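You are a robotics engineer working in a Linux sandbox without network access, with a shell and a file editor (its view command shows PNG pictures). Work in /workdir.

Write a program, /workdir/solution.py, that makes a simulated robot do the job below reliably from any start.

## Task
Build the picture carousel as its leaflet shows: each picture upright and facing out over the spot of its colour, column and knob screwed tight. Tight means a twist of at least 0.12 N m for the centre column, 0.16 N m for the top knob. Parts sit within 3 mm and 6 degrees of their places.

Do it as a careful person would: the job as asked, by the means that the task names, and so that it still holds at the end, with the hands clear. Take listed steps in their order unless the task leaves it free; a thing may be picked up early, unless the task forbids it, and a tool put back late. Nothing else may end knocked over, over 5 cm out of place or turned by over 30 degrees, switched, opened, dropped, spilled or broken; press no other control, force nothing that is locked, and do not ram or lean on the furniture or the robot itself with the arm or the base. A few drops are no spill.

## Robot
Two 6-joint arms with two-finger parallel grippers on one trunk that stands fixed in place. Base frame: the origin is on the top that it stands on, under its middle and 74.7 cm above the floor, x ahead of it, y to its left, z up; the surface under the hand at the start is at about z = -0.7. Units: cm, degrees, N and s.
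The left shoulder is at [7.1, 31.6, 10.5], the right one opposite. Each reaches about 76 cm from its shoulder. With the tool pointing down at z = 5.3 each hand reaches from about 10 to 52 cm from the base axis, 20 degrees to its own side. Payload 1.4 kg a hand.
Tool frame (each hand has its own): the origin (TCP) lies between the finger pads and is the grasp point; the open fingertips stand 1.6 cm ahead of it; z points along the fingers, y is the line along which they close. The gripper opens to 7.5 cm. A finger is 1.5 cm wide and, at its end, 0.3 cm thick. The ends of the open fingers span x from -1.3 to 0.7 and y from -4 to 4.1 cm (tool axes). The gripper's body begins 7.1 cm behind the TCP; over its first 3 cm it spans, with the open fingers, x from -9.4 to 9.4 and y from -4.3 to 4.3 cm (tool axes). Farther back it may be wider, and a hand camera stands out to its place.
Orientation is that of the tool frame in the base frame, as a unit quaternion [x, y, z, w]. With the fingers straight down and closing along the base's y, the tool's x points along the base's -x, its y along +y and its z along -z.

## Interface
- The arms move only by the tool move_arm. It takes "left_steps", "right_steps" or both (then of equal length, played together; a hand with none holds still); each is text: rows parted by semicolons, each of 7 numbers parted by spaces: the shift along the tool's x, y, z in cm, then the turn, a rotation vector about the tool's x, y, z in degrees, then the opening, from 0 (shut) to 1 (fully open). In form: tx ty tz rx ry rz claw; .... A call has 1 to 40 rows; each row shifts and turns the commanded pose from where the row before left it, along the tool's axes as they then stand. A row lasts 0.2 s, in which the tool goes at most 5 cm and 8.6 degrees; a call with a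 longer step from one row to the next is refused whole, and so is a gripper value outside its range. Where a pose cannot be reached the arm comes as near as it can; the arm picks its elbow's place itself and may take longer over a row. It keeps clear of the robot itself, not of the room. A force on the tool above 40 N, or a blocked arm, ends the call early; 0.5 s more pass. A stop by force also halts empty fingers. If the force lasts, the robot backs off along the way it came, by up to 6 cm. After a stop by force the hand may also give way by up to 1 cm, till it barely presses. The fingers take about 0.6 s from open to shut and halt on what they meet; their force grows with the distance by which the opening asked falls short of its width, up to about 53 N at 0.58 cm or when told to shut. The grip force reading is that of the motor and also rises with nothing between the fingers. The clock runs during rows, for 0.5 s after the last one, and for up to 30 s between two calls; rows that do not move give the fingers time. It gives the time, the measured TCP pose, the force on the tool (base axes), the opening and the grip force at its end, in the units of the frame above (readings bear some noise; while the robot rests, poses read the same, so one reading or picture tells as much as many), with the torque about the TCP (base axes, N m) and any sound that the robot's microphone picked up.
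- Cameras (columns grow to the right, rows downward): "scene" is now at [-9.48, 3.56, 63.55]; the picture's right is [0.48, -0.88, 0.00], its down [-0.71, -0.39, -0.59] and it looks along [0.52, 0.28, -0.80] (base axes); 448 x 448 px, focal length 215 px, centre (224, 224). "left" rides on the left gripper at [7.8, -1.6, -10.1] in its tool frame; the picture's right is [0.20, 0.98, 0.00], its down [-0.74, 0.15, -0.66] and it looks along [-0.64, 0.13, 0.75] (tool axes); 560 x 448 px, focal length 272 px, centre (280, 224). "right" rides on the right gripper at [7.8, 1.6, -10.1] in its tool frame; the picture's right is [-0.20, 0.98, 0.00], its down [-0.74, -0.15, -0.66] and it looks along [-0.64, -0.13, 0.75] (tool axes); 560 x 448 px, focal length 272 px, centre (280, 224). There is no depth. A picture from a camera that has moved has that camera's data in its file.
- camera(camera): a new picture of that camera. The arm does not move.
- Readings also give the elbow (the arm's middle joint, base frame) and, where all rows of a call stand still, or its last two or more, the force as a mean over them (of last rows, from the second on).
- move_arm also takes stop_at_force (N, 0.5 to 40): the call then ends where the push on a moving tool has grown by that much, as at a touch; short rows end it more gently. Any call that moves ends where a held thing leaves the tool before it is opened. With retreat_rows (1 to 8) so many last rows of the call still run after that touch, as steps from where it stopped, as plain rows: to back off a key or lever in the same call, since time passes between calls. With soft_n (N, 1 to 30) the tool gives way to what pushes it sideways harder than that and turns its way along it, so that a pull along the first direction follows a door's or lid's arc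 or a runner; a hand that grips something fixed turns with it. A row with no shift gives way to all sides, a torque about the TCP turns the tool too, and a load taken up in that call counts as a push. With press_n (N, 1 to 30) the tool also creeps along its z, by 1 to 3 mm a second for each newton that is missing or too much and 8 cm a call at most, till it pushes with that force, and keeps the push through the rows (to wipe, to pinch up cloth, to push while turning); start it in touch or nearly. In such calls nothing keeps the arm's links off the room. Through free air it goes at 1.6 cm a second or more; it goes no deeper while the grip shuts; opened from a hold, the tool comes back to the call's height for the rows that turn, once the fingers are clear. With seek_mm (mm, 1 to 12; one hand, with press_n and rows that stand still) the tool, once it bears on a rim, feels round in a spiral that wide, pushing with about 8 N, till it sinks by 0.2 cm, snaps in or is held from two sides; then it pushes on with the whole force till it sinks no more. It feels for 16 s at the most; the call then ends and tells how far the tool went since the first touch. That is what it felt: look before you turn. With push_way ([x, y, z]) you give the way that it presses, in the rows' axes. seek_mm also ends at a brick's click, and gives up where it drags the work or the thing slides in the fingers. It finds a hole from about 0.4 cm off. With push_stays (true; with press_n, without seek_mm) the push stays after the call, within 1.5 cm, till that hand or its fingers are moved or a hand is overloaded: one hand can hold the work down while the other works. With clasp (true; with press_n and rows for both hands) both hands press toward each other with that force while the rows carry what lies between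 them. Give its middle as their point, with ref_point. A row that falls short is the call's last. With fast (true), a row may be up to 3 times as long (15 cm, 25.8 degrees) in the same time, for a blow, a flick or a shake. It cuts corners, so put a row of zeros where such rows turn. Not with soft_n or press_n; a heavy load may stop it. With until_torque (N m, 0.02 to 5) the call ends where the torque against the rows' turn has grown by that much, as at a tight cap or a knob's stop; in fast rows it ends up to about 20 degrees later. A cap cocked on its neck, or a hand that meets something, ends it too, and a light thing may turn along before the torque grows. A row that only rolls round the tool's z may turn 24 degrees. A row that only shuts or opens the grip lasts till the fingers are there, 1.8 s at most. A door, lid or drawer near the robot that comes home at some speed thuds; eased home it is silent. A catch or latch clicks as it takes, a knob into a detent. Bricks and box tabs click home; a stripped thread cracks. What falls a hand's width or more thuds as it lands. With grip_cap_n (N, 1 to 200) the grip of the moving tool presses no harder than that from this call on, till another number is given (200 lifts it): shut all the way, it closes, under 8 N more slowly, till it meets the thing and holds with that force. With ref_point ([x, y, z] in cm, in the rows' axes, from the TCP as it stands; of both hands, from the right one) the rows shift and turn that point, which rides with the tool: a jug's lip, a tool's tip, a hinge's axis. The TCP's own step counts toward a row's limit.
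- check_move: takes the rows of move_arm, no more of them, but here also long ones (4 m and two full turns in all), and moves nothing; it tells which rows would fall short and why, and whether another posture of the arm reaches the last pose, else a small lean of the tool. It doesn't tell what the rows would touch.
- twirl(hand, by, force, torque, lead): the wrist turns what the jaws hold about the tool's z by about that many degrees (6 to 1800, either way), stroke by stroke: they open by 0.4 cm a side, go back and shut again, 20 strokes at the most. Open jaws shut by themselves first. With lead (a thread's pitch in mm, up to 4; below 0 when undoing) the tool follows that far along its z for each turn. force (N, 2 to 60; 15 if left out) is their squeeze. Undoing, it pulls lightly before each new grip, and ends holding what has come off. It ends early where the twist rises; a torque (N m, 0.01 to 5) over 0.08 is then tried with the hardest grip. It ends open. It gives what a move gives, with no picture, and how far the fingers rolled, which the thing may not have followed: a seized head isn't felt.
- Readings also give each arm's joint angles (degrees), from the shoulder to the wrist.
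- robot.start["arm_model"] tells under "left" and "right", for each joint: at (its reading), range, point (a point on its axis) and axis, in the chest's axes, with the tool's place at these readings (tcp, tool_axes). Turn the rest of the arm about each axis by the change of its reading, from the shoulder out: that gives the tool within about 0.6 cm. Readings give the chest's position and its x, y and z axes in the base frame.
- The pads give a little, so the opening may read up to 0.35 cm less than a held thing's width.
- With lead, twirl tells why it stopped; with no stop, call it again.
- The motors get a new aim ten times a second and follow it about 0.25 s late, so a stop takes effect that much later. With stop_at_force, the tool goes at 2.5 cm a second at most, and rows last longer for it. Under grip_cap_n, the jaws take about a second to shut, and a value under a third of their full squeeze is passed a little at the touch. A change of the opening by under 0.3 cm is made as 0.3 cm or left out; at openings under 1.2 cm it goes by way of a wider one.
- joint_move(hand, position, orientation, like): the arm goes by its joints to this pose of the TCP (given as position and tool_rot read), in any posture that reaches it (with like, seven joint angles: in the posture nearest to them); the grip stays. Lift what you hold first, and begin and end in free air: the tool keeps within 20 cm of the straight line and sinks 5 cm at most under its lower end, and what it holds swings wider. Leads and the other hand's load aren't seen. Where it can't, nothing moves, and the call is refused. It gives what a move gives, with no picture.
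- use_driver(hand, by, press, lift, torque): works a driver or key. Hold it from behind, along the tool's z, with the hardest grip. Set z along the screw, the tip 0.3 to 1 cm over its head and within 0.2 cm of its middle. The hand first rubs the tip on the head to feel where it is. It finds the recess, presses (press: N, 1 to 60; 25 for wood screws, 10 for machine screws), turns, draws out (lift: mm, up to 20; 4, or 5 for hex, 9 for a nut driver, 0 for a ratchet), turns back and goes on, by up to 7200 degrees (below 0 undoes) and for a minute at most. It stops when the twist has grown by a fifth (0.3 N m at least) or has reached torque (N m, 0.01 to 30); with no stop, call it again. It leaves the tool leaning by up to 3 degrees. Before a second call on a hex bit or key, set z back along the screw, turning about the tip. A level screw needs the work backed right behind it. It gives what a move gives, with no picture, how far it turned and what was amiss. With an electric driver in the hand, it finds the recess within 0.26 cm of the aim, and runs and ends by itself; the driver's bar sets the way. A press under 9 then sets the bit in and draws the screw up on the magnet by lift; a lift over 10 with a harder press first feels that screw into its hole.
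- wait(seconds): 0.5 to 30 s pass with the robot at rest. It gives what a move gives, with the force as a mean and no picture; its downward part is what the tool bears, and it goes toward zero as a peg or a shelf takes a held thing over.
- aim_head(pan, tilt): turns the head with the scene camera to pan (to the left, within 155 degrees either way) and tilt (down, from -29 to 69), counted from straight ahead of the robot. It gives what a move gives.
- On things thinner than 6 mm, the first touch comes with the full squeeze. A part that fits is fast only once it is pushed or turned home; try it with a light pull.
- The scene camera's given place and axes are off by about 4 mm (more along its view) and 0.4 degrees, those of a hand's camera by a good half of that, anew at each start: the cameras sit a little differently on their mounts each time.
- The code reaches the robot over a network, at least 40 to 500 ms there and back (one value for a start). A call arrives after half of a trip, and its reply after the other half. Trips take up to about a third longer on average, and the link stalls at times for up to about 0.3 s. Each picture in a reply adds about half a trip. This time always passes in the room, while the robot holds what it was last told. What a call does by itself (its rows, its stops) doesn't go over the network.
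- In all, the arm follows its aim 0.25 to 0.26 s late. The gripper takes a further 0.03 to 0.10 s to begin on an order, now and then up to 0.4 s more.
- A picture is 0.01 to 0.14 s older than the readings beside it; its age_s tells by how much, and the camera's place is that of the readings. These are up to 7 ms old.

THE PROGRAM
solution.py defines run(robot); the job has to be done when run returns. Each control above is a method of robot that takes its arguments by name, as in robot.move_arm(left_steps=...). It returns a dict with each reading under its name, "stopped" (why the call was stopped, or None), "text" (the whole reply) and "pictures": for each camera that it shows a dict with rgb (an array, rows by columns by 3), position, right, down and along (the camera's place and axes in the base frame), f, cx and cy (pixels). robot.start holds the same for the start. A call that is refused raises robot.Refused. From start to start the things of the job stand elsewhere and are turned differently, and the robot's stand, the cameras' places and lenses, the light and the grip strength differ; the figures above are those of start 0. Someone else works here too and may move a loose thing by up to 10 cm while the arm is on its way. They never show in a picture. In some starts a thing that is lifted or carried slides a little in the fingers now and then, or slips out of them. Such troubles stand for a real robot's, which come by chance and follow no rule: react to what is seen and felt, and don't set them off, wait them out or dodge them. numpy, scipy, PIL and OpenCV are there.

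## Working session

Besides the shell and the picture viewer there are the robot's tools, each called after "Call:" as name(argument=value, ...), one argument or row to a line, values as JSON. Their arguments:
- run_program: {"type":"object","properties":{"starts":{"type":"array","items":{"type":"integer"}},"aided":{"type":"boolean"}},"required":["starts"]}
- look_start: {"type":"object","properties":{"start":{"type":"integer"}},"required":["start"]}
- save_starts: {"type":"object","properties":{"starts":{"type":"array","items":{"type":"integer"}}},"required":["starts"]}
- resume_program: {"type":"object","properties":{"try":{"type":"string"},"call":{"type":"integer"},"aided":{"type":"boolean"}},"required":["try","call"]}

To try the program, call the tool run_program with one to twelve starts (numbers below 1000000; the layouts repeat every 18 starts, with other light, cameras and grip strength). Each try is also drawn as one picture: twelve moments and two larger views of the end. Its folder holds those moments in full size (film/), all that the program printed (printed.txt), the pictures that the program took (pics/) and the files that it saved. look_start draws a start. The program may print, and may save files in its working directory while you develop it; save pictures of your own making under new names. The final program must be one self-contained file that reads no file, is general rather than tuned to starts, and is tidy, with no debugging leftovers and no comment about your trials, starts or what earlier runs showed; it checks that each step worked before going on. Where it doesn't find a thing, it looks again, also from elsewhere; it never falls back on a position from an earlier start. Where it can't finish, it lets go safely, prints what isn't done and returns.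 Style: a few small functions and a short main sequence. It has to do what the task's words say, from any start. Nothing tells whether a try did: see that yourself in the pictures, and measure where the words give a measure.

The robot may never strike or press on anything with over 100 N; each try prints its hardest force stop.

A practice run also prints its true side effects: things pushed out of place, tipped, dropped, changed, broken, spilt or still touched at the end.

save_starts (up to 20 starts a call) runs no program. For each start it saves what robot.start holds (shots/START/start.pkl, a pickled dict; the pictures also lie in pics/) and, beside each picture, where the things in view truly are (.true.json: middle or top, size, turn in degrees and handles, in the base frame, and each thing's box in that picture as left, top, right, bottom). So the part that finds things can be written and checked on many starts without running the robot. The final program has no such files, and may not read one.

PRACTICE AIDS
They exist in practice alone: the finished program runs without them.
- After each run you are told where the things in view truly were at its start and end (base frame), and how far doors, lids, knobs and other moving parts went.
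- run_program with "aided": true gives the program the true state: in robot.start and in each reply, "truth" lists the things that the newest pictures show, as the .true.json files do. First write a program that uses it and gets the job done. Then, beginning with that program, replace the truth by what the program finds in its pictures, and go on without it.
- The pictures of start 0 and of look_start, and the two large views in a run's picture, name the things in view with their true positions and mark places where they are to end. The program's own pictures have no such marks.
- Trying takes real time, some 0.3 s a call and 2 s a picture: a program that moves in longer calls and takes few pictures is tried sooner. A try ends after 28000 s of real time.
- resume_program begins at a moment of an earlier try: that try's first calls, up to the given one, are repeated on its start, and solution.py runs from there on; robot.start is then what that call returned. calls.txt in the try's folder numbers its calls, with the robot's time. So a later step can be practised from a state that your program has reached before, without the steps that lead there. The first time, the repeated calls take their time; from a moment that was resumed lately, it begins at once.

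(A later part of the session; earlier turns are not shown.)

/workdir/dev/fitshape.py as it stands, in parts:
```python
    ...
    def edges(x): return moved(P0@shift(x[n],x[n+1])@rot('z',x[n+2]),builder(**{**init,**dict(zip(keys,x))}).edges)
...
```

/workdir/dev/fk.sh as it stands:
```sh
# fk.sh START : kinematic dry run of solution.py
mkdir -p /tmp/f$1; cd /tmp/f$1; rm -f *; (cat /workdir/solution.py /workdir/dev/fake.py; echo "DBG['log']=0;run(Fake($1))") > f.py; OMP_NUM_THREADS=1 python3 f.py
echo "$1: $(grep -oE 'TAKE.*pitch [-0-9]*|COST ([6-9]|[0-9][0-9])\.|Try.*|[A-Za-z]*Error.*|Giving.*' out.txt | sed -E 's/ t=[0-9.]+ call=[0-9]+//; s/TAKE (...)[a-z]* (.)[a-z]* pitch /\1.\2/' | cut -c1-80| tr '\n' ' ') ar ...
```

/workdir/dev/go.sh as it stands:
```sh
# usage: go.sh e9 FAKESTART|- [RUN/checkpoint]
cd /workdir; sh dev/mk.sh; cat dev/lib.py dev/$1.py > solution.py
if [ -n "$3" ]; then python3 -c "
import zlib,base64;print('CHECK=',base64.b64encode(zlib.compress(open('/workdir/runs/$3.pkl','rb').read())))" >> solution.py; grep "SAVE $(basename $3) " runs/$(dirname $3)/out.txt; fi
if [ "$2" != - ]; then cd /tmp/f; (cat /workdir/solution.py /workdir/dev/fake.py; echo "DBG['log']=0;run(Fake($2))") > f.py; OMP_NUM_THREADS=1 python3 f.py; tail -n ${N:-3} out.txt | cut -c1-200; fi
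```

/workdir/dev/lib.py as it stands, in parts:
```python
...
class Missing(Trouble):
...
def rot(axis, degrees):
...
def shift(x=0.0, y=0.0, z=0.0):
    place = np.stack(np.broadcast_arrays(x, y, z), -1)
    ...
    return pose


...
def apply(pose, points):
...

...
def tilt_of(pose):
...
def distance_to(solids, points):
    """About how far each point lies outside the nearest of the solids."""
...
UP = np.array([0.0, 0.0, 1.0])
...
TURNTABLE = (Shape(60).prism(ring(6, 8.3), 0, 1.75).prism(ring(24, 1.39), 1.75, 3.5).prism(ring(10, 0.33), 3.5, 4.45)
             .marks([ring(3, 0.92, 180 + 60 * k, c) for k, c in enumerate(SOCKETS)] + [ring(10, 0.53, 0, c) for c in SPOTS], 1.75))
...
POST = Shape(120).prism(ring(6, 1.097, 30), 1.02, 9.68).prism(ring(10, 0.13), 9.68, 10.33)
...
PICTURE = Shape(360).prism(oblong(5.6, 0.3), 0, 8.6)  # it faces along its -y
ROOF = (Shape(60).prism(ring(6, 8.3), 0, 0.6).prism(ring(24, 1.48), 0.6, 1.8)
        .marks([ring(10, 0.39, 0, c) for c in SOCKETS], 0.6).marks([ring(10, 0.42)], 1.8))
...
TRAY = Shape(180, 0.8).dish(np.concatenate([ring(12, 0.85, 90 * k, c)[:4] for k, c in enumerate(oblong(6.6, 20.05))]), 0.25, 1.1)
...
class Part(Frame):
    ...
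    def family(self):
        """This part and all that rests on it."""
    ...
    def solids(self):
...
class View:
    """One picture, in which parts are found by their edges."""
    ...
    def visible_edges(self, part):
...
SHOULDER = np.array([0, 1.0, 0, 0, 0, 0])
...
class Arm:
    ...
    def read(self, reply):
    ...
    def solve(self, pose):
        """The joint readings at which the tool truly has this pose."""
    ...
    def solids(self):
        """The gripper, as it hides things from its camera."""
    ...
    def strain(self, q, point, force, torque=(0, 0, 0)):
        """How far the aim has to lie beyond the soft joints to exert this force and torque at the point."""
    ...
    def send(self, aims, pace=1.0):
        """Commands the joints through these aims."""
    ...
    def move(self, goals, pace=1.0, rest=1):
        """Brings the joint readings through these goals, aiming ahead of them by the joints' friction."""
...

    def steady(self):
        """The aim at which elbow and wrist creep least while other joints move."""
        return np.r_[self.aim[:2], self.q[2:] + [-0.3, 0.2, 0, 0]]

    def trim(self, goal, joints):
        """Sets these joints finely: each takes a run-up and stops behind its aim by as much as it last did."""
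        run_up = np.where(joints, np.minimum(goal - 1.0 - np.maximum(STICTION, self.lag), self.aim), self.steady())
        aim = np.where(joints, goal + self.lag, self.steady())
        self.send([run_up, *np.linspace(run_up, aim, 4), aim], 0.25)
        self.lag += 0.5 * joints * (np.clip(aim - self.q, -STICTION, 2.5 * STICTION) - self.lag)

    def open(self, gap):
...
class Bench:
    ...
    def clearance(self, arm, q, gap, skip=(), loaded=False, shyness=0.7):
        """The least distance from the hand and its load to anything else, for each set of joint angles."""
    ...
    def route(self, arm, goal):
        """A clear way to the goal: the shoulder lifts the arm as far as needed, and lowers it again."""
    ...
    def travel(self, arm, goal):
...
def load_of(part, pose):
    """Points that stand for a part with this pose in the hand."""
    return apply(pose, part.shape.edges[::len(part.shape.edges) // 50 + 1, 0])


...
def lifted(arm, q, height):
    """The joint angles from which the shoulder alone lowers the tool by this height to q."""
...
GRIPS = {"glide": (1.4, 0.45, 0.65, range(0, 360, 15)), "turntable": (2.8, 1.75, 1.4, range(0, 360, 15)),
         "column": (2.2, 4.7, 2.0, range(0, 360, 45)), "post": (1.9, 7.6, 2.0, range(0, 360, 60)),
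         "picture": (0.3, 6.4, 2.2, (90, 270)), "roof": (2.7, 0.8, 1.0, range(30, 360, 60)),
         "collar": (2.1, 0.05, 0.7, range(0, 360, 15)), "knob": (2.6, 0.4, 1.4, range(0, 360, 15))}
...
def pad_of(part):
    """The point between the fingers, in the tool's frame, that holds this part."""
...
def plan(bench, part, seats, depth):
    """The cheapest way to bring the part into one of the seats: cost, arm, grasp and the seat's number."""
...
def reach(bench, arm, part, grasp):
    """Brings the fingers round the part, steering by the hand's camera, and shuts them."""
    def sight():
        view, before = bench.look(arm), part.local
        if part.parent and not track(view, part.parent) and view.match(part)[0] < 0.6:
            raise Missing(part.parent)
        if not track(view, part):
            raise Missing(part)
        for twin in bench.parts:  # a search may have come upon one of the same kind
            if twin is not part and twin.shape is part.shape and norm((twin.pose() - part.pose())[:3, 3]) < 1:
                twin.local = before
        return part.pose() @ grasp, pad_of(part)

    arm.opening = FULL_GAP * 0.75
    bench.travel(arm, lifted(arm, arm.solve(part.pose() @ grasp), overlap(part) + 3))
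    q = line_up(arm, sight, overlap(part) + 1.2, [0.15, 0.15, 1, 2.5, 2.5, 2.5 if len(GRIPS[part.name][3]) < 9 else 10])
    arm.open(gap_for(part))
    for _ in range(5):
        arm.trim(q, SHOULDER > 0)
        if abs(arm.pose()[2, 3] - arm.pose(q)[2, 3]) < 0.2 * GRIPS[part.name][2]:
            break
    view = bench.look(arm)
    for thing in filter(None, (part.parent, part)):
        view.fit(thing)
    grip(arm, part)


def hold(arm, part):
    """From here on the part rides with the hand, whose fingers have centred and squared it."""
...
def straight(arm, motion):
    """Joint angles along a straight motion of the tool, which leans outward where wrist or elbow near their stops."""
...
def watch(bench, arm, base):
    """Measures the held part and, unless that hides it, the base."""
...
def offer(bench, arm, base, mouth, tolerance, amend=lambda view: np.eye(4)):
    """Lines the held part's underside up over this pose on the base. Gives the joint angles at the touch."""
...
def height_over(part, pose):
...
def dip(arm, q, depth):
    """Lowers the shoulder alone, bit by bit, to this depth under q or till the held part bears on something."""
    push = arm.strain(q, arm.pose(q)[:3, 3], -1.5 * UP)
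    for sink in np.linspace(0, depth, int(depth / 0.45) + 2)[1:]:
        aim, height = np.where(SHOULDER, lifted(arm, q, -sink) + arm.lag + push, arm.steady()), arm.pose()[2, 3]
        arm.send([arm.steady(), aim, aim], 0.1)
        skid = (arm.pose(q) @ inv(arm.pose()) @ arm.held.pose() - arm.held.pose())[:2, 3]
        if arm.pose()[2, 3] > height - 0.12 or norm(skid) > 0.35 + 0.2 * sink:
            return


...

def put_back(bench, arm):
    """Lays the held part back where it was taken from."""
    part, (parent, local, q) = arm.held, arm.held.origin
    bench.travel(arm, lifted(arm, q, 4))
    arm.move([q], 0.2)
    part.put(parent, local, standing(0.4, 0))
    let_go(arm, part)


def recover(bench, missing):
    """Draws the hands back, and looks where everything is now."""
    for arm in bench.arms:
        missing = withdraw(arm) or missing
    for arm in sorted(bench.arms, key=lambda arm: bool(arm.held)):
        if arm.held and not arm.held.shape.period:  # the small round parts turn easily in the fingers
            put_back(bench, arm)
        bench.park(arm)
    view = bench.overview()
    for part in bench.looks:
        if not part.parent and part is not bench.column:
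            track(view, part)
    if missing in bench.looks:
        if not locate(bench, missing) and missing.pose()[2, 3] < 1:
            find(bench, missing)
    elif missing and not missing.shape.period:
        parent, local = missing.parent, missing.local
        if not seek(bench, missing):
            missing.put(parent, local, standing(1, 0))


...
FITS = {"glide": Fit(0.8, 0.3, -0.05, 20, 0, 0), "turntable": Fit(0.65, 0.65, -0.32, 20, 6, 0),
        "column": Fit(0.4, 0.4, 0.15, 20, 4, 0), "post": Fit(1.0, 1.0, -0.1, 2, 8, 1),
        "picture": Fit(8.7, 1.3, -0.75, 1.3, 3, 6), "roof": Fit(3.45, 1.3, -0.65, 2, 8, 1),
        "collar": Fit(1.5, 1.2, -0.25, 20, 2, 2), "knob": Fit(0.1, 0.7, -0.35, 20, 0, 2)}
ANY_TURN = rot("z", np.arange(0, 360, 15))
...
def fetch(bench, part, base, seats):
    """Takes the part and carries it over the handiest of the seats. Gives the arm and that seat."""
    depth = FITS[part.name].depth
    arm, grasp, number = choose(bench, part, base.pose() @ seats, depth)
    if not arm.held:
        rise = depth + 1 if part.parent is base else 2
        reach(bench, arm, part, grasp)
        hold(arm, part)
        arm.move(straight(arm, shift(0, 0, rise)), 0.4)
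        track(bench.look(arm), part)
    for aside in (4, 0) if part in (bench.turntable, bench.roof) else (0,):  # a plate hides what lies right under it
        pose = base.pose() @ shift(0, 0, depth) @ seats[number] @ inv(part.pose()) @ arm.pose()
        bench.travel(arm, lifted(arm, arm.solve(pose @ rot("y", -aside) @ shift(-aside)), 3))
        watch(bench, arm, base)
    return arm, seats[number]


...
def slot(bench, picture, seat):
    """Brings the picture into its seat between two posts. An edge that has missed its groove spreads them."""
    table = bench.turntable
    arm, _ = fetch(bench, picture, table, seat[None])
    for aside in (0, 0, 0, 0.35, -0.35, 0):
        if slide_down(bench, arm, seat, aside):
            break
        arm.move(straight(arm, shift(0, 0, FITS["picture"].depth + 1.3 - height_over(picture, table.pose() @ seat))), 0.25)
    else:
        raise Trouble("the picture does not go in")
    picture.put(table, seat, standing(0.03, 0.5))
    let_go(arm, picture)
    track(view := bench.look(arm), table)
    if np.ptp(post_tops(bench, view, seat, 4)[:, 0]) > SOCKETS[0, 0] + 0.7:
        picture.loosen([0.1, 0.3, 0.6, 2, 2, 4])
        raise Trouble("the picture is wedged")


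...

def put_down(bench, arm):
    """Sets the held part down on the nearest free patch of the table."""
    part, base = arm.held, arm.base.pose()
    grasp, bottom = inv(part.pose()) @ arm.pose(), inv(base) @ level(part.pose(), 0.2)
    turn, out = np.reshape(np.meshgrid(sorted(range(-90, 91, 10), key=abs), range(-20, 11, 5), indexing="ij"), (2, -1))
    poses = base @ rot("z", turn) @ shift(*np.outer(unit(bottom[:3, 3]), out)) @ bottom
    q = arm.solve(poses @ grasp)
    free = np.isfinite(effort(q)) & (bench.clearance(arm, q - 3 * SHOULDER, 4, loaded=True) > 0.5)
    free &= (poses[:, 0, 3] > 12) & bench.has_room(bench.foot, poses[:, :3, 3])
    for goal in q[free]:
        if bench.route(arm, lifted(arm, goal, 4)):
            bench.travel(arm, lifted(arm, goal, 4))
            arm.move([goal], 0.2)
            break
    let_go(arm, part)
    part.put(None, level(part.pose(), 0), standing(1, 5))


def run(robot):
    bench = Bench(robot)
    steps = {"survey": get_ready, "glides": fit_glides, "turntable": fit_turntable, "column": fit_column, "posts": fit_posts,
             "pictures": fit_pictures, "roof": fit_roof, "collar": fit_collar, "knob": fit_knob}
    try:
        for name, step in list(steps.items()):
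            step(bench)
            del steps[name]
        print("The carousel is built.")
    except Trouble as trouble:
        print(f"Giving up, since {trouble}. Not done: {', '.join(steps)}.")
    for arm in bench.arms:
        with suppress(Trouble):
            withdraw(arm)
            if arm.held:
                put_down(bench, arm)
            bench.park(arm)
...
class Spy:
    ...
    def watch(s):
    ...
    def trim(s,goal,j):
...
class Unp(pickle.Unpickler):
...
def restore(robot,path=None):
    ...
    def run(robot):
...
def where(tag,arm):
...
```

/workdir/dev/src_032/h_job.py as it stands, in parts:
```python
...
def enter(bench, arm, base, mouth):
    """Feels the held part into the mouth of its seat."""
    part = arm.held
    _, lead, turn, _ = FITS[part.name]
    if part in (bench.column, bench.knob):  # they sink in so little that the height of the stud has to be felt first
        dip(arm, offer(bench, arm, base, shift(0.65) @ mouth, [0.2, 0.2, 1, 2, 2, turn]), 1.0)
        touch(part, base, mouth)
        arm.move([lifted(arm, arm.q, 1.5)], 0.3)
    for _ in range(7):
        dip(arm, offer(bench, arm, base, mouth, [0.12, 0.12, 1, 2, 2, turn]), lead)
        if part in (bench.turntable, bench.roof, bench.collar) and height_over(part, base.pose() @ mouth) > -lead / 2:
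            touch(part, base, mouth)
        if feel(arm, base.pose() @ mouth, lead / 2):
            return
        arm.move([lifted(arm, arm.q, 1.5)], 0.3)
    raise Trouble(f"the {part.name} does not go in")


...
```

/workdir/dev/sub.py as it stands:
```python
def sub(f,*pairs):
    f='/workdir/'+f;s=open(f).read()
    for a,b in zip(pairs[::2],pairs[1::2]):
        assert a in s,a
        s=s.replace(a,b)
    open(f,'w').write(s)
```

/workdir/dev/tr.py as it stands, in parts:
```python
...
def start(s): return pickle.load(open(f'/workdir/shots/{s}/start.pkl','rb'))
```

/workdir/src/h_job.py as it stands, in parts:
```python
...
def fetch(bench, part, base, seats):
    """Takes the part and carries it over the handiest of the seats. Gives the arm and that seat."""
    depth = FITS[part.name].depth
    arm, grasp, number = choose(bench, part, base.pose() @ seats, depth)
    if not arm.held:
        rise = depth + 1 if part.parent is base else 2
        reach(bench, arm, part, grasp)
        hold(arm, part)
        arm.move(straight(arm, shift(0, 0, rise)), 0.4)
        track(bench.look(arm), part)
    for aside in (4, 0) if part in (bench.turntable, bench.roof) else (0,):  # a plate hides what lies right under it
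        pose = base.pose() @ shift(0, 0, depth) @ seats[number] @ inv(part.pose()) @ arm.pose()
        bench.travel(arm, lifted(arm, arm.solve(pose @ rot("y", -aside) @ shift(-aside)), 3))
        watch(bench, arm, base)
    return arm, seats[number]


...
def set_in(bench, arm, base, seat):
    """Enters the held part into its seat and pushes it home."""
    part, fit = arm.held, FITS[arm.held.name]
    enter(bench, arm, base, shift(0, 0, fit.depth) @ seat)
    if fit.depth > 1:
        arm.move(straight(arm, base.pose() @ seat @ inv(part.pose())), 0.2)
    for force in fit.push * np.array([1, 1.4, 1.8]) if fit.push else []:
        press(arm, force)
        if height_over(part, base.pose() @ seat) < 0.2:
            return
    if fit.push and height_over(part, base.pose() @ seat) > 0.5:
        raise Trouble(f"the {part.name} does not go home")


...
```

```bash
cd /workdir/dev; python3 - <<'E'
from sub import sub
sub('src/e_arm.py','''    def steady(self):
        """The aim at which elbow and wrist creep least while other joints move."""
        return np.r_[self.aim[:2], self.q[2:] + [-0.3, 0.2, 0, 0]]
''','''    def steady(self, q):
        """The aim at which elbow and wrist creep least from these angles while other joints move."""
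        return np.r_[self.aim[:2], q[2:] + [-0.3, 0.2, 0, 0]]
''','''self.lag), self.aim), self.steady())
        aim = np.where(joints, goal + self.lag, self.steady())''','''self.lag), self.aim), self.steady(goal))
        aim = np.where(joints, goal + self.lag, self.steady(goal))''')
sub('src/g_hand.py','''push, arm.steady()), arm.pose()[2, 3]
        arm.send([arm.steady(), aim, aim], 0.1)''','''push, arm.steady(arm.q)), arm.pose()[2, 3]
        arm.send([arm.steady(arm.q), aim, aim], 0.1)''',
'''    for _ in range(5):
        arm.trim(q, SHOULDER > 0)
        if abs(arm.pose()[2, 3] - arm.pose(q)[2, 3]) < 0.2 * GRIPS[part.name][2]:
            break
''','''    for _ in range(7):
        arm.trim(q, SHOULDER > 0)
        lack = apply(part.pose() @ grasp - arm.pose(), pad_of(part))[0, 2]
        if abs(lack) < 0.2 * GRIPS[part.name][2]:
            break
        q[1] = lifted(arm, arm.q, lack)[1]
''')
s=open('../src/h_job.py').read()
i,j=s.index('def put_down'),s.index('def run(')
open('../src/h_job.py','w').write(s[:i]+s[j:])
sub('src/h_job.py','put_down(bench, arm)','put_back(bench, arm)',
'''    """Lays the held part back where it was taken from."""
    part, (parent, local, q) = arm.held, arm.held.origin
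    bench.travel(arm, lifted(arm, q, 4))
''','''    """Sets the held part back where it was taken from."""
    part, (parent, local, q) = arm.held, arm.held.origin
    depth = FITS[part.name].depth if parent is bench.turntable else 1.1
    bench.travel(arm, lifted(arm, q, depth + 3))
    if part.shape in (POST, PICTURE):  # these only stand in their narrow seats
        with suppress(Trouble):
            q = lifted(arm, offer(bench, arm, parent, shift(0, 0, depth) @ local, [0.17, 0.1, 1, 15, 15, 2]), -depth)
''',
'''def recover(bench, missing):''','''def needs_new_grasp(arm):
    """The small round parts turn easily in the fingers; the others are put back only if they are seen to have turned."""
    part = arm.held
    turned = tilt_of(arm.pose(part.origin[2]) @ inv(arm.pose()) @ part.pose()) > 8
    return not part.shape.period or (turned and part.shape in (TURNTABLE, POST, ROOF))


def recover(bench, missing):''',
'''        if arm.held and not arm.held.shape.period:  # the small round parts turn easily in the fingers
''','''        if arm.held and needs_new_grasp(arm):
''',
'''        bench.travel(arm, lifted(arm, arm.solve(pose @ rot("y", -aside) @ shift(-aside)), 3))
''','''        q = lifted(arm, arm.solve(pose @ rot("y", -aside) @ shift(-aside)), np.arange(3, 13))
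        bench.travel(arm, q[np.argmax(bench.clearance(arm, q, arm.gap, base.family(), loaded=True) > 2.5) if aside else 0])
''',
'(0, 0, 0, 0.35, -0.35, 0)','(0, 0, -0.35, 0, 0.35, -0.35)')
E
sh go.sh e13 -; python3 - <<'E'
from lib import *
import glob
seen={}
for d in sorted(glob.glob('../runs/03[5-9]*')+glob.glob('../runs/040*')):
    try:b,_=restore(None,d+'/cal.pkl')
    except Exception:continue
    b.tray.shape=TRAY
    seats=shift(0,0,2.3)@ANY_TURN
    c,arm,g,n=plan(b,b.turntable,b.foot.pose()@seats,0.65)
    arm.q=arm.solve(b.turntable.pose()@g);hold(arm,b.turntable)
    o=''
    for aside in (4,0):
        pose=b.foot.pose()@shift(0,0,.65)@seats[n]@g
        q=lifted(arm,arm.solve(pose@rot('y',-aside)@shift(-aside)),np.arange(3,13))
        k=np.argmax(b.clearance(arm,q,2.7,b.foot.family(),loaded=True)>2.5) if aside else 0
        P=apply(arm.pose(q)@inv(g),TURNTABLE.edges[:,0])
        S=np.concatenate([p.solids() for p in b.pictures+b.posts+[b.column]])
        D=distance_to(S,P).min(1)
        o+=f'{k+3}:{D.min():.1f}>{D[k:].min():.1f}' if aside else f'/{D.min():.1f}'
    seen.setdefault(int(d.split('start')[1])%18,[]).append(o)
for k in sorted(seen):print(k,*seen[k][:5])
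E
```

```text
0 7:0.6>1.8/2.6 7:0.5>1.7/2.6
1 3:4.9>4.9/6.7 3:4.9>4.9/6.7
2 3:2.1>2.1/4.2
3 6:-0.1>3.0/2.3
4 3:3.2>3.2/2.8 8:2.1>2.8/2.5 3:3.2>3.2/2.9
5 7:0.0>2.5/1.9 8:0.1>3.0/2.2
6 3:4.9>4.9/4.6 3:5.0>5.0/4.5
7 7:1.8>2.6/5.2
8 6:2.0>2.7/4.5 6:2.0>2.7/4.4
9 3:4.8>4.8/5.2 3:4.8>4.8/5.2 3:5.5>5.5/5.1 3:4.8>4.8/5.2 3:4.8>4.8/5.2
10 6:1.0>2.9/3.7
11 3:4.3>4.3/6.3 3:4.5>4.5/6.7 3:4.5>4.5/6.5
12 3:7.0>7.0/5.7 3:6.9>6.9/5.6
13 3:2.7>2.7/4.8 3:2.7>2.7/4.8
14 3:6.1>6.1/5.1 3:6.2>6.2/5.1 3:6.2>6.2/5.1 3:6.1>6.1/5.1
15 3:2.1>2.1/4.9 3:1.9>1.9/4.7 3:2.0>2.0/4.8
16 3:6.1>6.1/3.1 3:6.0>6.0/3.1
17 3:5.7>5.7/4.9 3:5.7>5.7/4.9
```

```bash
cd /workdir/dev; python3 - <<'E'
from sub import sub
sub('src/f_cell.py','len(part.shape.edges) // 50 + 1','len(part.shape.edges) // 125 + 1')
sub('src/h_job.py','loaded=True) > 2.5) if aside','loaded=True) > 2) if aside')
E
sh go.sh e13 -; python3 - <<'E'
from lib import *
import glob
seen={}
for d in sorted(glob.glob('../runs/03[5-9]*')+glob.glob('../runs/040*')):
    L=int(d.split('start')[1])%18
    if L in seen:continue
    try:b,_=restore(None,d+'/cal.pkl')
    except Exception:continue
    seats=shift(0,0,2.3)@ANY_TURN
    c,arm,g,n=plan(b,b.turntable,b.foot.pose()@seats,0.65)
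    arm.q=arm.aim=arm.solve(b.turntable.pose()@g);hold(arm,b.turntable);arm.gap=2.7;arm.opening=0
    pose=b.foot.pose()@shift(0,0,.65)@seats[n]@g
    q=lifted(arm,arm.solve(pose@rot('y',-4)@shift(-4)),np.arange(3,13))
    k=np.argmax(b.clearance(arm,q,2.7,b.foot.family(),loaded=True)>2)
    arm.q=straight(arm,shift(0,0,2))[-1];r=b.route(arm,q[k]);o=[k+3,r and len(r)]
    for j in (0,k):
        arm.q=arm.aim=q[j]
        v=View(dict(rgb=np.zeros((448,560,3),np.uint8),f=272,cx=280,cy=224),arm.camera,b.covered)
        o.append(len(v.visible_edges(b.foot)))
    seen[L]=o
print({k:[int(x or 0) for x in v] for k,v in sorted(seen.items())})
E
```

```text
{0: [7, 3, 8, 7], 1: [3, 3, 3, 3], 2: [3, 3, 15, 15], 3: [6, 3, 10, 3], 4: [3, 3, 3, 3], 5: [6, 3, 7, 3], 6: [3, 3, 5, 5], 7: [7, 3, 6, 7], 8: [3, 3, 6, 6], 9: [3, 3, 16, 16], 10: [6, 3, 3, 1], 11: [3, 3, 4, 4], 12: [3, 3, 5, 5], 13: [3, 3, 2, 2], 14: [3, 3, 1, 1], 15: [3, 3, 6, 6], 16: [3, 3, 4, 4], 17: [3, 3, 3, 3]}
```

```bash
cd /workdir; for f in runs/03[89]*/out.txt runs/040*/out.txt; do echo -n "$(basename $(dirname $f) | cut -c10-):$(awk '/TAKE turn/{f=1} f&&/SAVE/{exit} f' $f | grep -c ' foot ')/$(awk '/TAKE roof/{f=1} f&&/hover/{exit} f' $f | grep -c ' turntable ') "; done; echo; awk '/TAKE turn/{f=1} f&&/SAVE/{exit} f' runs/040_start195/out.txt | cut -c1-250; awk '/TAKE roof/{f=1} f&&/SAVE/{exit} f' runs/040_start195/out.txt | cut -c1-250; python3 dev/mont.py 040_start195 "[$(awk '/TAKE turn/{f=1} f&&/ERR/{print $1; exit}' runs/040_start195/out.txt | tr -d '#')]" 1 1
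```

```text
145:1/4 146:2/5 147:1/4 150:1/4 151:1/4 152:1/4 154:1/4 157:1/4 158:1/5 160:1/4 176:1/4 153:2/0 162:1/4 166:1/4 173:1/4 177:1/0 194:1/4 27:2/0 45:1/0 63:2/0 81:2/0 99:2/0 117:1/4 135:2/0 171:1/4 184:1/4 185:7/0 189:2/0 191:1/4 192:1/4 195:1/4 197:1/5 207:2/4 212:1/4 
TAKE turntable t=281.4 call=130 left pitch 10 [-3, -12, 137, 46, 90, 8]
  #44 turntable 0.85  m2.1 m0.7
  #45 turntable 0.79  m0.8
  #46 turntable 0.72  pad 2.66 (-.10 -.01) gap 2.7
  #47 turntable 0.72 
  #48 turntable 0.72  ERR (.02 -.03 .04) z 6.25 tilt 10 0
  #49 turntable 0.72  ERR (.06 -.02 .06) z 5.75 tilt 9 0
  #50 turntable 0.71  ERR (.06 -.02 .06) z 5.75 tilt 9 0 m2.4 m1.6 m0.9 m0.3
  #51 turntable 0.70  ERR (-.02 -.05 .04) z 3.55 tilt 2 0 m0.3
   hover (.22 -.11 .64) (-1 -2 3) F -2 dip (-.03 -.04 -.59) (0 1 3) F 0 (-.03 -.04 -.59) (-.03 -.04 -.59) feel (-.03 -.04 -.59) (0 1 3) F 0 (-.03 -.04 -.59)
   press (-.04 -.00 -.63) (0 1 3) F 5 (-.04 -.00 .02)
  #52 foot 0.79 (-.1 -.0 -.0 .1 .2 3.5), turntable 0.79  (-.00 -.00 .01) ERR (.11 -.00 .06) z 2.25 tilt 0 0 DEV (-.00 -.00 .01 -.01 .11 .01)
TAKE roof t=1484.7 call=765 left pitch 15 [-74, -7, 134, 38, 88, -4]
  #214 roof 0.86  m1.6 m0.5
  #215 roof 0.83  m0.5
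  #216 roof 0.79  pad 1.48 (-.03 .01) gap 2.54
  #217 roof 0.77 
  #218 turntable 0.63 , roof 0.78  ERR (-.01 -.03 -.15) z 17.85 tilt 11 0
  #219 turntable 0.84 , roof 0.78  ERR (.03 -.04 -.14) z 17.25 tilt 10 0
  #220 turntable 0.85 , roof 0.78  ERR (.03 -.03 -.13) z 17.25 tilt 10 0 m1.7 m1.0 m0.5
  #221 turntable 0.85 , roof 0.76  ERR (.04 .01 -.07) z 14.65 tilt 2 0 m0.5
   hover (-.01 -.24 .63) (2 -1 -1) F -1 dip (.10 .05 -1.48) (-5 0 -1) F -1 (.10 .05 -1.48) (.10 .05 -1.48)
   press (.05 .04 -3.46) (-0 -0 0) F 6 (.05 .04 -.01)
  #222 turntable 0.73 , roof 0.78  (-.03 .01 -.00) ERR (.02 .00 -.15) z 10.65 tilt 0 0 DEV (-.03 .01 -.00 .00 -.07 .05)
```

View /workdir/v/m.png

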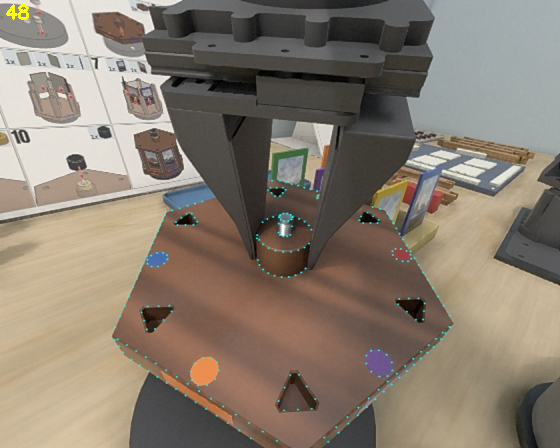

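```bash
cd /workdir; python3 - <<'E'
import re,glob,numpy as np
for f in sorted(glob.glob('/workdir/runs/0[234]*/out.txt')):
    s=open(f).read()
    for m in re.finditer(r'MOVED ([a-z ]+) \(([^)]*)\) (-?\d+) tilt (\d+)',s):
        v=np.array(m[2].split(),float)
        if np.hypot(*v[:2])>1.5 and abs(v[2])<.3 and m[4]=='0' and 'picture' not in m[1][-8:]:
            t=re.findall(r'TAKE (\w+)',s[:m.start()])
            print(f.split('/')[-2],m[1],v,m[3],'after',len(t),t[-1:], repr(s[max(0,m.start()-40):m.start()]))
E
```

```text
026_start1 brass collar [0.  2.8 0. ] -1 after 4 ['turntable'] ' 2\n  #51 foot 0.00 NO , turntable 0.76  '
032_start1 brass collar [0.  2.4 0. ] -2 after 12 ['post'] 'h-86 h-3 h42\ncolours [4, 5, 0, 1, 2, 3] '
033_start109 brass collar [0.  1.8 0. ] -2 after 11 ['post'] 'hnan h1 hnan\ncolours [4, 5, 0, 1, 2, 3] '
033_start112 carousel foot [-6.   0.2  0. ] -1 after 1 ['glide'] '9 left pitch 10 [6, 22, 101, 45, 87, 0] '
034_start109 brass collar [0.  2.3 0. ] -3 after 11 ['post'] ' hnan h1 h42\ncolours [4, 5, 0, 1, 2, 3] '
034_start115 turntable [ 1.9 -0.3  0. ] -2 after 27 ['knob'] 'able 0.19 NO \n  #242 turntable 0.19 NO  '
034_start119 carousel foot [-6.6  1.   0. ] 1 after 1 ['glide'] '6 left pitch 10 [7, 26, 95, 48, 89, -6] '
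038_start152 carousel roof [-3.5 -2.3  0. ] 0 after 22 ['roof'] 'left pitch 15 [-53, 18, 106, 44, 92, 2] '
038_start158 turntable [ 7.7 -1.8  0. ] -1 after 4 ['turntable'] 'ight pitch 10 [59, 20, 103, 52, 90, -1] '
040_start207 carousel roof [-14.  -10.4   0. ] -7 after 34 ['picture'] '#290 roof 0.90 (-.1 -.2 -.1 -.1 -.1 .3) '
040_start207 carousel roof [-4.3 -3.3  0. ] -1 after 34 ['picture'] 'arousel roof (-14.0 -10.4 .0) -7 tilt 0 '
```

```bash
cd /workdir; python3 - <<'E'
import re,glob,numpy as np
R={}
for f in sorted(glob.glob('/workdir/runs/03[5-9]*/out.txt')+glob.glob('/workdir/runs/040*/out.txt')):
    for seg in open(f).read().split('\nTAKE ')[1:]:
        for m in re.finditer(r'press \([^)]*\) \([^)]*\) F (-?\d+) \(([^)]*)\)',seg):
            R.setdefault(seg.split()[0],[]).append(float(m[2].split()[2]))
for k,v in R.items():print(k,len(v),np.percentile(v,[0,5,50,95,100]).round(2))
E
cd dev; python3 - <<'E'
from lib import *
b,_=restore(None,'../runs/040_start195/cal.pkl');a=b.arms[0]
for q in ([0,-12,137,46,90,0],[0,20,100,50,90,0],[0,45,60,65,90,0]):
    q=np.array(q,float);print(a.pose(q)[:3,3],(a.pose(q+a.strain(q,a.pose(q)[:3,3],-6*UP))-a.pose(q))[:3,3])
E
```

```text
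turntable 45 [-0.78 -0.7  -0.02  0.09  0.14]
column 44 [-0.1  -0.04  0.02  0.08  0.13]
post 258 [-0.34 -0.22 -0.05  0.22  0.47]
picture 240 [-0.55 -0.08  0.07  0.48  1.37]
roof 38 [-0.15 -0.1   0.    0.15  0.2 ]
collar 45 [-0.11 -0.08  0.09  0.35  0.58]
[25.3  30.55  3.42] [-0.7  -0.07 -0.64]
[40.92 30.54  4.51] [-0.81 -0.07 -1.27]
[51.58 30.54  4.81] [-0.76 -0.07 -1.92]
```

```bash
cd /workdir; python3 - <<'E'
import re,glob,numpy as np
for f in sorted(glob.glob('/workdir/runs/03[5-9]*/out.txt')+glob.glob('/workdir/runs/040*/out.txt')):
    for seg in open(f).read().split('\nTAKE ')[1:]:
        for m in re.finditer(r'press \([^)]*\) \([^)]*\) F (-?\d+) \(([^)]*)\)',seg):
            if seg.startswith('turn') and float(m[2].split()[2])<-.3:print(f,'\n'.join(l[:200] for l in seg.split('\n') if 'hover' in l or 'press' in l or 'DEV' in l or 'pitch' in l))
E
```

```text
/workdir/runs/039_start63/out.txt turntable t=192.4 call=115 left pitch 10 [-24, 16, 108, 46, 93, 4]
   hover (.03 .01 .55) (-0 -1 -1) F -2 dip (.05 .04 .56) (-0 -1 -1) F -2 (.05 .04 .56) (.05 .04 .56) TOUCH (.01 .04 -.00) (.03 -.03 -.98) feel (.03 -.03 -.98) (-0 1 -0) F -4 (.03 -.03 -.98)
   press (.02 -.01 -1.36) (-0 1 -0) F 4 (.02 -.01 -.71)
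  #50 foot 0.77 (.0 .0 -.5 .1 .3 -.6), turntable 0.77  (.01 .00 -.02) ERR (-.08 .00 .03) z 2.25 tilt 0 0 DEV (.01 .00 -.02 -.01 .07 .00)
/workdir/runs/039_start81/out.txt turntable t=213.4 call=121 left pitch 10 [-24, 16, 107, 46, 93, 4]
   hover (.03 -.06 .55) (-0 -0 5) F -2 dip (.05 -.04 .56) (-0 -1 5) F -1 (.05 -.04 .56) (.05 -.04 .56) TOUCH (.00 -.03 -.00) (.06 .10 -.92) feel (.06 .10 -.92) (0 1 1) F -4 (.06 .10 -.92)
   press (-.01 .06 -1.33) (0 1 0) F 4 (-.01 .06 -.68)
  #50 foot 0.76 (.0 .0 -.4 .1 .3 .3), turntable 0.76  (.01 .00 -.02) ERR (.02 .00 .03) z 2.25 tilt 0 0 DEV (.01 .00 -.02 .01 .07 .00)
/workdir/runs/039_start99/out.txt turntable t=208.6 call=132 left pitch 10 [-24, 16, 107, 46, 93, 4]
   hover (.06 -.01 .66) (-0 -1 0) F -3 dip (.07 -.03 .65) (-0 -1 0) F -1 (.07 -.03 .65) (.07 -.03 .65) TOUCH (.02 -.03 -.00) (.21 -.12 -.89) feel (.21 -.12 -.89) (-0 0 0) F -2 (.21 -.12 -.89)
   press (-.03 -.03 -1.43) (0 1 0) F 5 (-.03 -.03 -.78)
  #52 foot 0.77 (.0 .1 -.5 .1 .2 -.1), turntable 0.77  (.01 .00 -.03) ERR (.02 .00 -.08) z 2.35 tilt 0 0 DEV (.01 .00 -.03 -.01 .02 -.00)
/workdir/runs/040_start207/out.txt turntable t=251.4 call=154 left pitch 10 [-24, 16, 107, 46, 93, 3]
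   hover (.12 .00 .60) (-0 -1 -0) F -2 dip (.13 .05 .59) (-0 -1 -0) F -2 (.13 .05 .59) (.13 .05 .59) TOUCH (.08 .05 -.00) (.06 -.03 -.98) feel (.06 -.03 -.98) (-0 1 -0) F -4 (.06 -.03 -.98)
   press (.09 .02 -1.37) (0 1 -0) F 6 (.09 .02 -.72)
  #56 foot 0.76 (.1 .0 -.4 .1 .3 -.5), turntable 0.76  (.02 .00 -.03) ERR (.02 -.00 -.08) z 2.35 tilt 0 0 DEV (.02 .00 -.03 .04 .08 .00)
```

```bash
cd /workdir; python3 - <<'E'
import re,glob,numpy as np
for f in sorted(glob.glob('/workdir/runs/03[89]*/out.txt')+glob.glob('/workdir/runs/040*/out.txt')):
    for seg in open(f).read().split('\nTAKE ')[1:]:
        for m in re.finditer(r'hover \(([^)]*)\) \([^)]*\) F (-?\d+)[^\n]*?dip \(([^)]*)\) \([^)]*\) F (-?\d+)',seg):
            h,d=float(m[1].split()[2]),float(m[3].split()[2])
            if d>.35:print(f.split('/')[-2][4:],seg.split()[0],m[1],'>',m[3],'F',m[2],m[4])
E
```

```text
start63 turntable .03 .01 .55 > .05 .04 .56 F -2 -2
start81 turntable .03 -.06 .55 > .05 -.04 .56 F -2 -1
start99 turntable .06 -.01 .66 > .07 -.03 .65 F -3 -1
start207 turntable .12 .00 .60 > .13 .05 .59 F -2 -2
```

```bash
cd /workdir/dev; python3 - <<'E'
from sub import sub
s=open('../src/h_job.py').read()
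i,j=s.index('    for aside in (4, 0) if'),s.index('    return arm, seats[number]')
s=s[:i]+'''    pose = base.pose() @ shift(0, 0, depth) @ seats[number] @ inv(part.pose()) @ arm.pose()
    bench.travel(arm, lifted(arm, arm.solve(pose), 3))
    watch(bench, arm, base)
'''+s[j:]
open('../src/h_job.py','w').write(s)
sub('src/h_job.py','''        if height_over(part, base.pose() @ seat) < 0.2:
            return
''','''        height = height_over(part, base.pose() @ seat)
        if height < -1.3:
            raise Missing(base)
        if -0.45 < height < 0.2:
            return
''')
E
cd ..; awk '/TAKE picture/{n++} n>=6' runs/040_start207/out.txt | awk '/SAVE/{f=1} f' | cut -c1-250 | head -24; grep -B3 -A8 "Trying again, since the column" runs/040_start135/out.txt | cut -c1-260
```

```text
SAVE c1179 call 1179 t 1836.4

  #290 roof 0.90 (-.1 -.2 -.1 -.1 -.1 .3) MOVED carousel roof (-14.0 -10.4 .0) -7 tilt 0 MOVED carousel roof (-4.3 -3.3 .0) -1 tilt 0
  #291 roof 0.87 (1.5 .1 -.1 -.1 .1 -8.0)
TAKE roof t=1858.8 call=1189 left pitch 20 [-34, 45, 64, 49, 95, 6]
  #292 roof 0.83  m1.2 m0.7
  #293 roof 0.81  m0.6
  #294 roof 0.77  pad 1.37 (-.11 .03) gap 2.54
  #295 roof 0.76  SYNC True (.1 .3 1.8 .4 -.0 .0)
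  #296 turntable 0.50 , roof 0.77  ERR (.02 -.05 .02) z 16.85 tilt 5 0
  #297 turntable 0.77 , roof 0.75  ERR (.06 -.04 -.07) z 16.45 tilt 4 0
  #298 turntable 0.76 , roof 0.73  ERR (.11 -.03 -.06) z 16.45 tilt 4 0 m2.5 m1.5 m0.8 m0.2
  #299 turntable 0.77 , roof 0.76  ERR (.05 .03 -.11) z 14.75 tilt 1 0 m0.3
   hover (-.07 -.09 .69) (1 -1 -0) F 0 dip (.01 .10 -1.15) (-1 1 -0) F -3 (.01 .10 -1.15) (.01 .10 -1.15)
   press (-.07 .13 -3.55) (-0 0 0) F 6 (-.07 .13 -.10)
  #300 turntable 0.70 , roof 0.78  (.01 .02 .01) ERR (.02 .01 -.04) z 10.55 tilt 0 0 DEV (.01 .02 .01 .01 -.03 .00)
SAVE c1217 call 1217 t 1899.4

TAKE collar t=1899.4 call=1217 left pitch 20 [38, 30, 90, 39, 88, -9]
  #301 tray 0.71 (.1 -.7 -.0 -.6 -.0 -.3), collar 0.91  m0.9 m1.0 m1.6 m0.7
  #302 tray 0.75 , collar 0.93  m0.9
  #303 tray 0.70 , collar 0.86  pad 0.39 (-.14 -.03) gap 2.08
  #304 collar 0.86 
  #305 turntable 0.81 , collar 0.88  ERR (-.25 -.04 .05) z 16.6 tilt 4 0
  #52 column 0.69  m0.9 m2.5 m0.5
  #53 column 0.72  m0.5 m0.1
  #54 column 0.71  m0.3
  #55 column 0.76  pad 1.45 (-.94 -.46) MOVED centre column (.5 .7 .0) 17 tilt 1 gap 0.0Trying again, since the column is not where it was.

  #56 picture rack 0.67 (-.3 -.4 .7 -.1 .0 .4), turntable 0.61 (.3 .2 -.3 -.0 .0 -.1), roof 0.67 (-.3 -.5 .4 .1 -.0 -.1), post rack 0.67 (.3 .5 -.4 .0 .0 1.3), tray 0.79 (-.3 -.5 .7 -.0 -.0 -.2)
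  #57 column 0.75 (.3 1.0 -.1 -.2 -.1 13.0)
TAKE column t=319.3 call=181 left pitch 55 [-23, 65, 35, 26, 73, -15]
  #58 column 0.66 (.0 -.0 .0 .0 -.0 1.5) m1.8 m4.7 m1.4 m0.6
  #59 column 0.68  m0.8
  #60 column 0.87  pad 5.78 (.01 -.30) MOVED centre column (.1 .5 .0) 0 tilt 1 gap 2.12
  #61 column 0.84 
```

```bash
cd /workdir; sh dev/go.sh e13 -; (sh dev/fk.sh 5 & sh dev/fk.sh 9; wait)
```

```text
5: gli.r10 gli.r10 gli.r10 tur.l5 col.l10 col.r10 pos.l15 pos.l10 pos.l10 pos.l10 pos.l10 pos.l10 col.l10 col.l10 pic.r18 col.l10 pic.l18 col.l10 pic.l20 col.l10 pic.l25 col.r10 col.r10 pic.r18 col.l10 pic.r18 roo.l15 col.r15 kno.r15  arcs  s 18 s 31 s 8 s 2 s 17
9: gli.l10 gli.l10 gli.l10 tur.l10 col.l55 col.l15 col.l15 col.l15 pos.l40 col.l15 pos.l50 pos.l50 col.l15 col.l15 pos.l55 col.l15 col.l15 pos.l55 col.l15 pos.l65 col.l15 pic.l22 col.l15 pic.l22 col.l15 pic.l22 col.l15 pic.l22 col.l15 pic.l22 col.l15 pic.l22 roo.l20 col.l20 kno.l25  arcs  s 11 s 19 s 8 s 1 s 15
```

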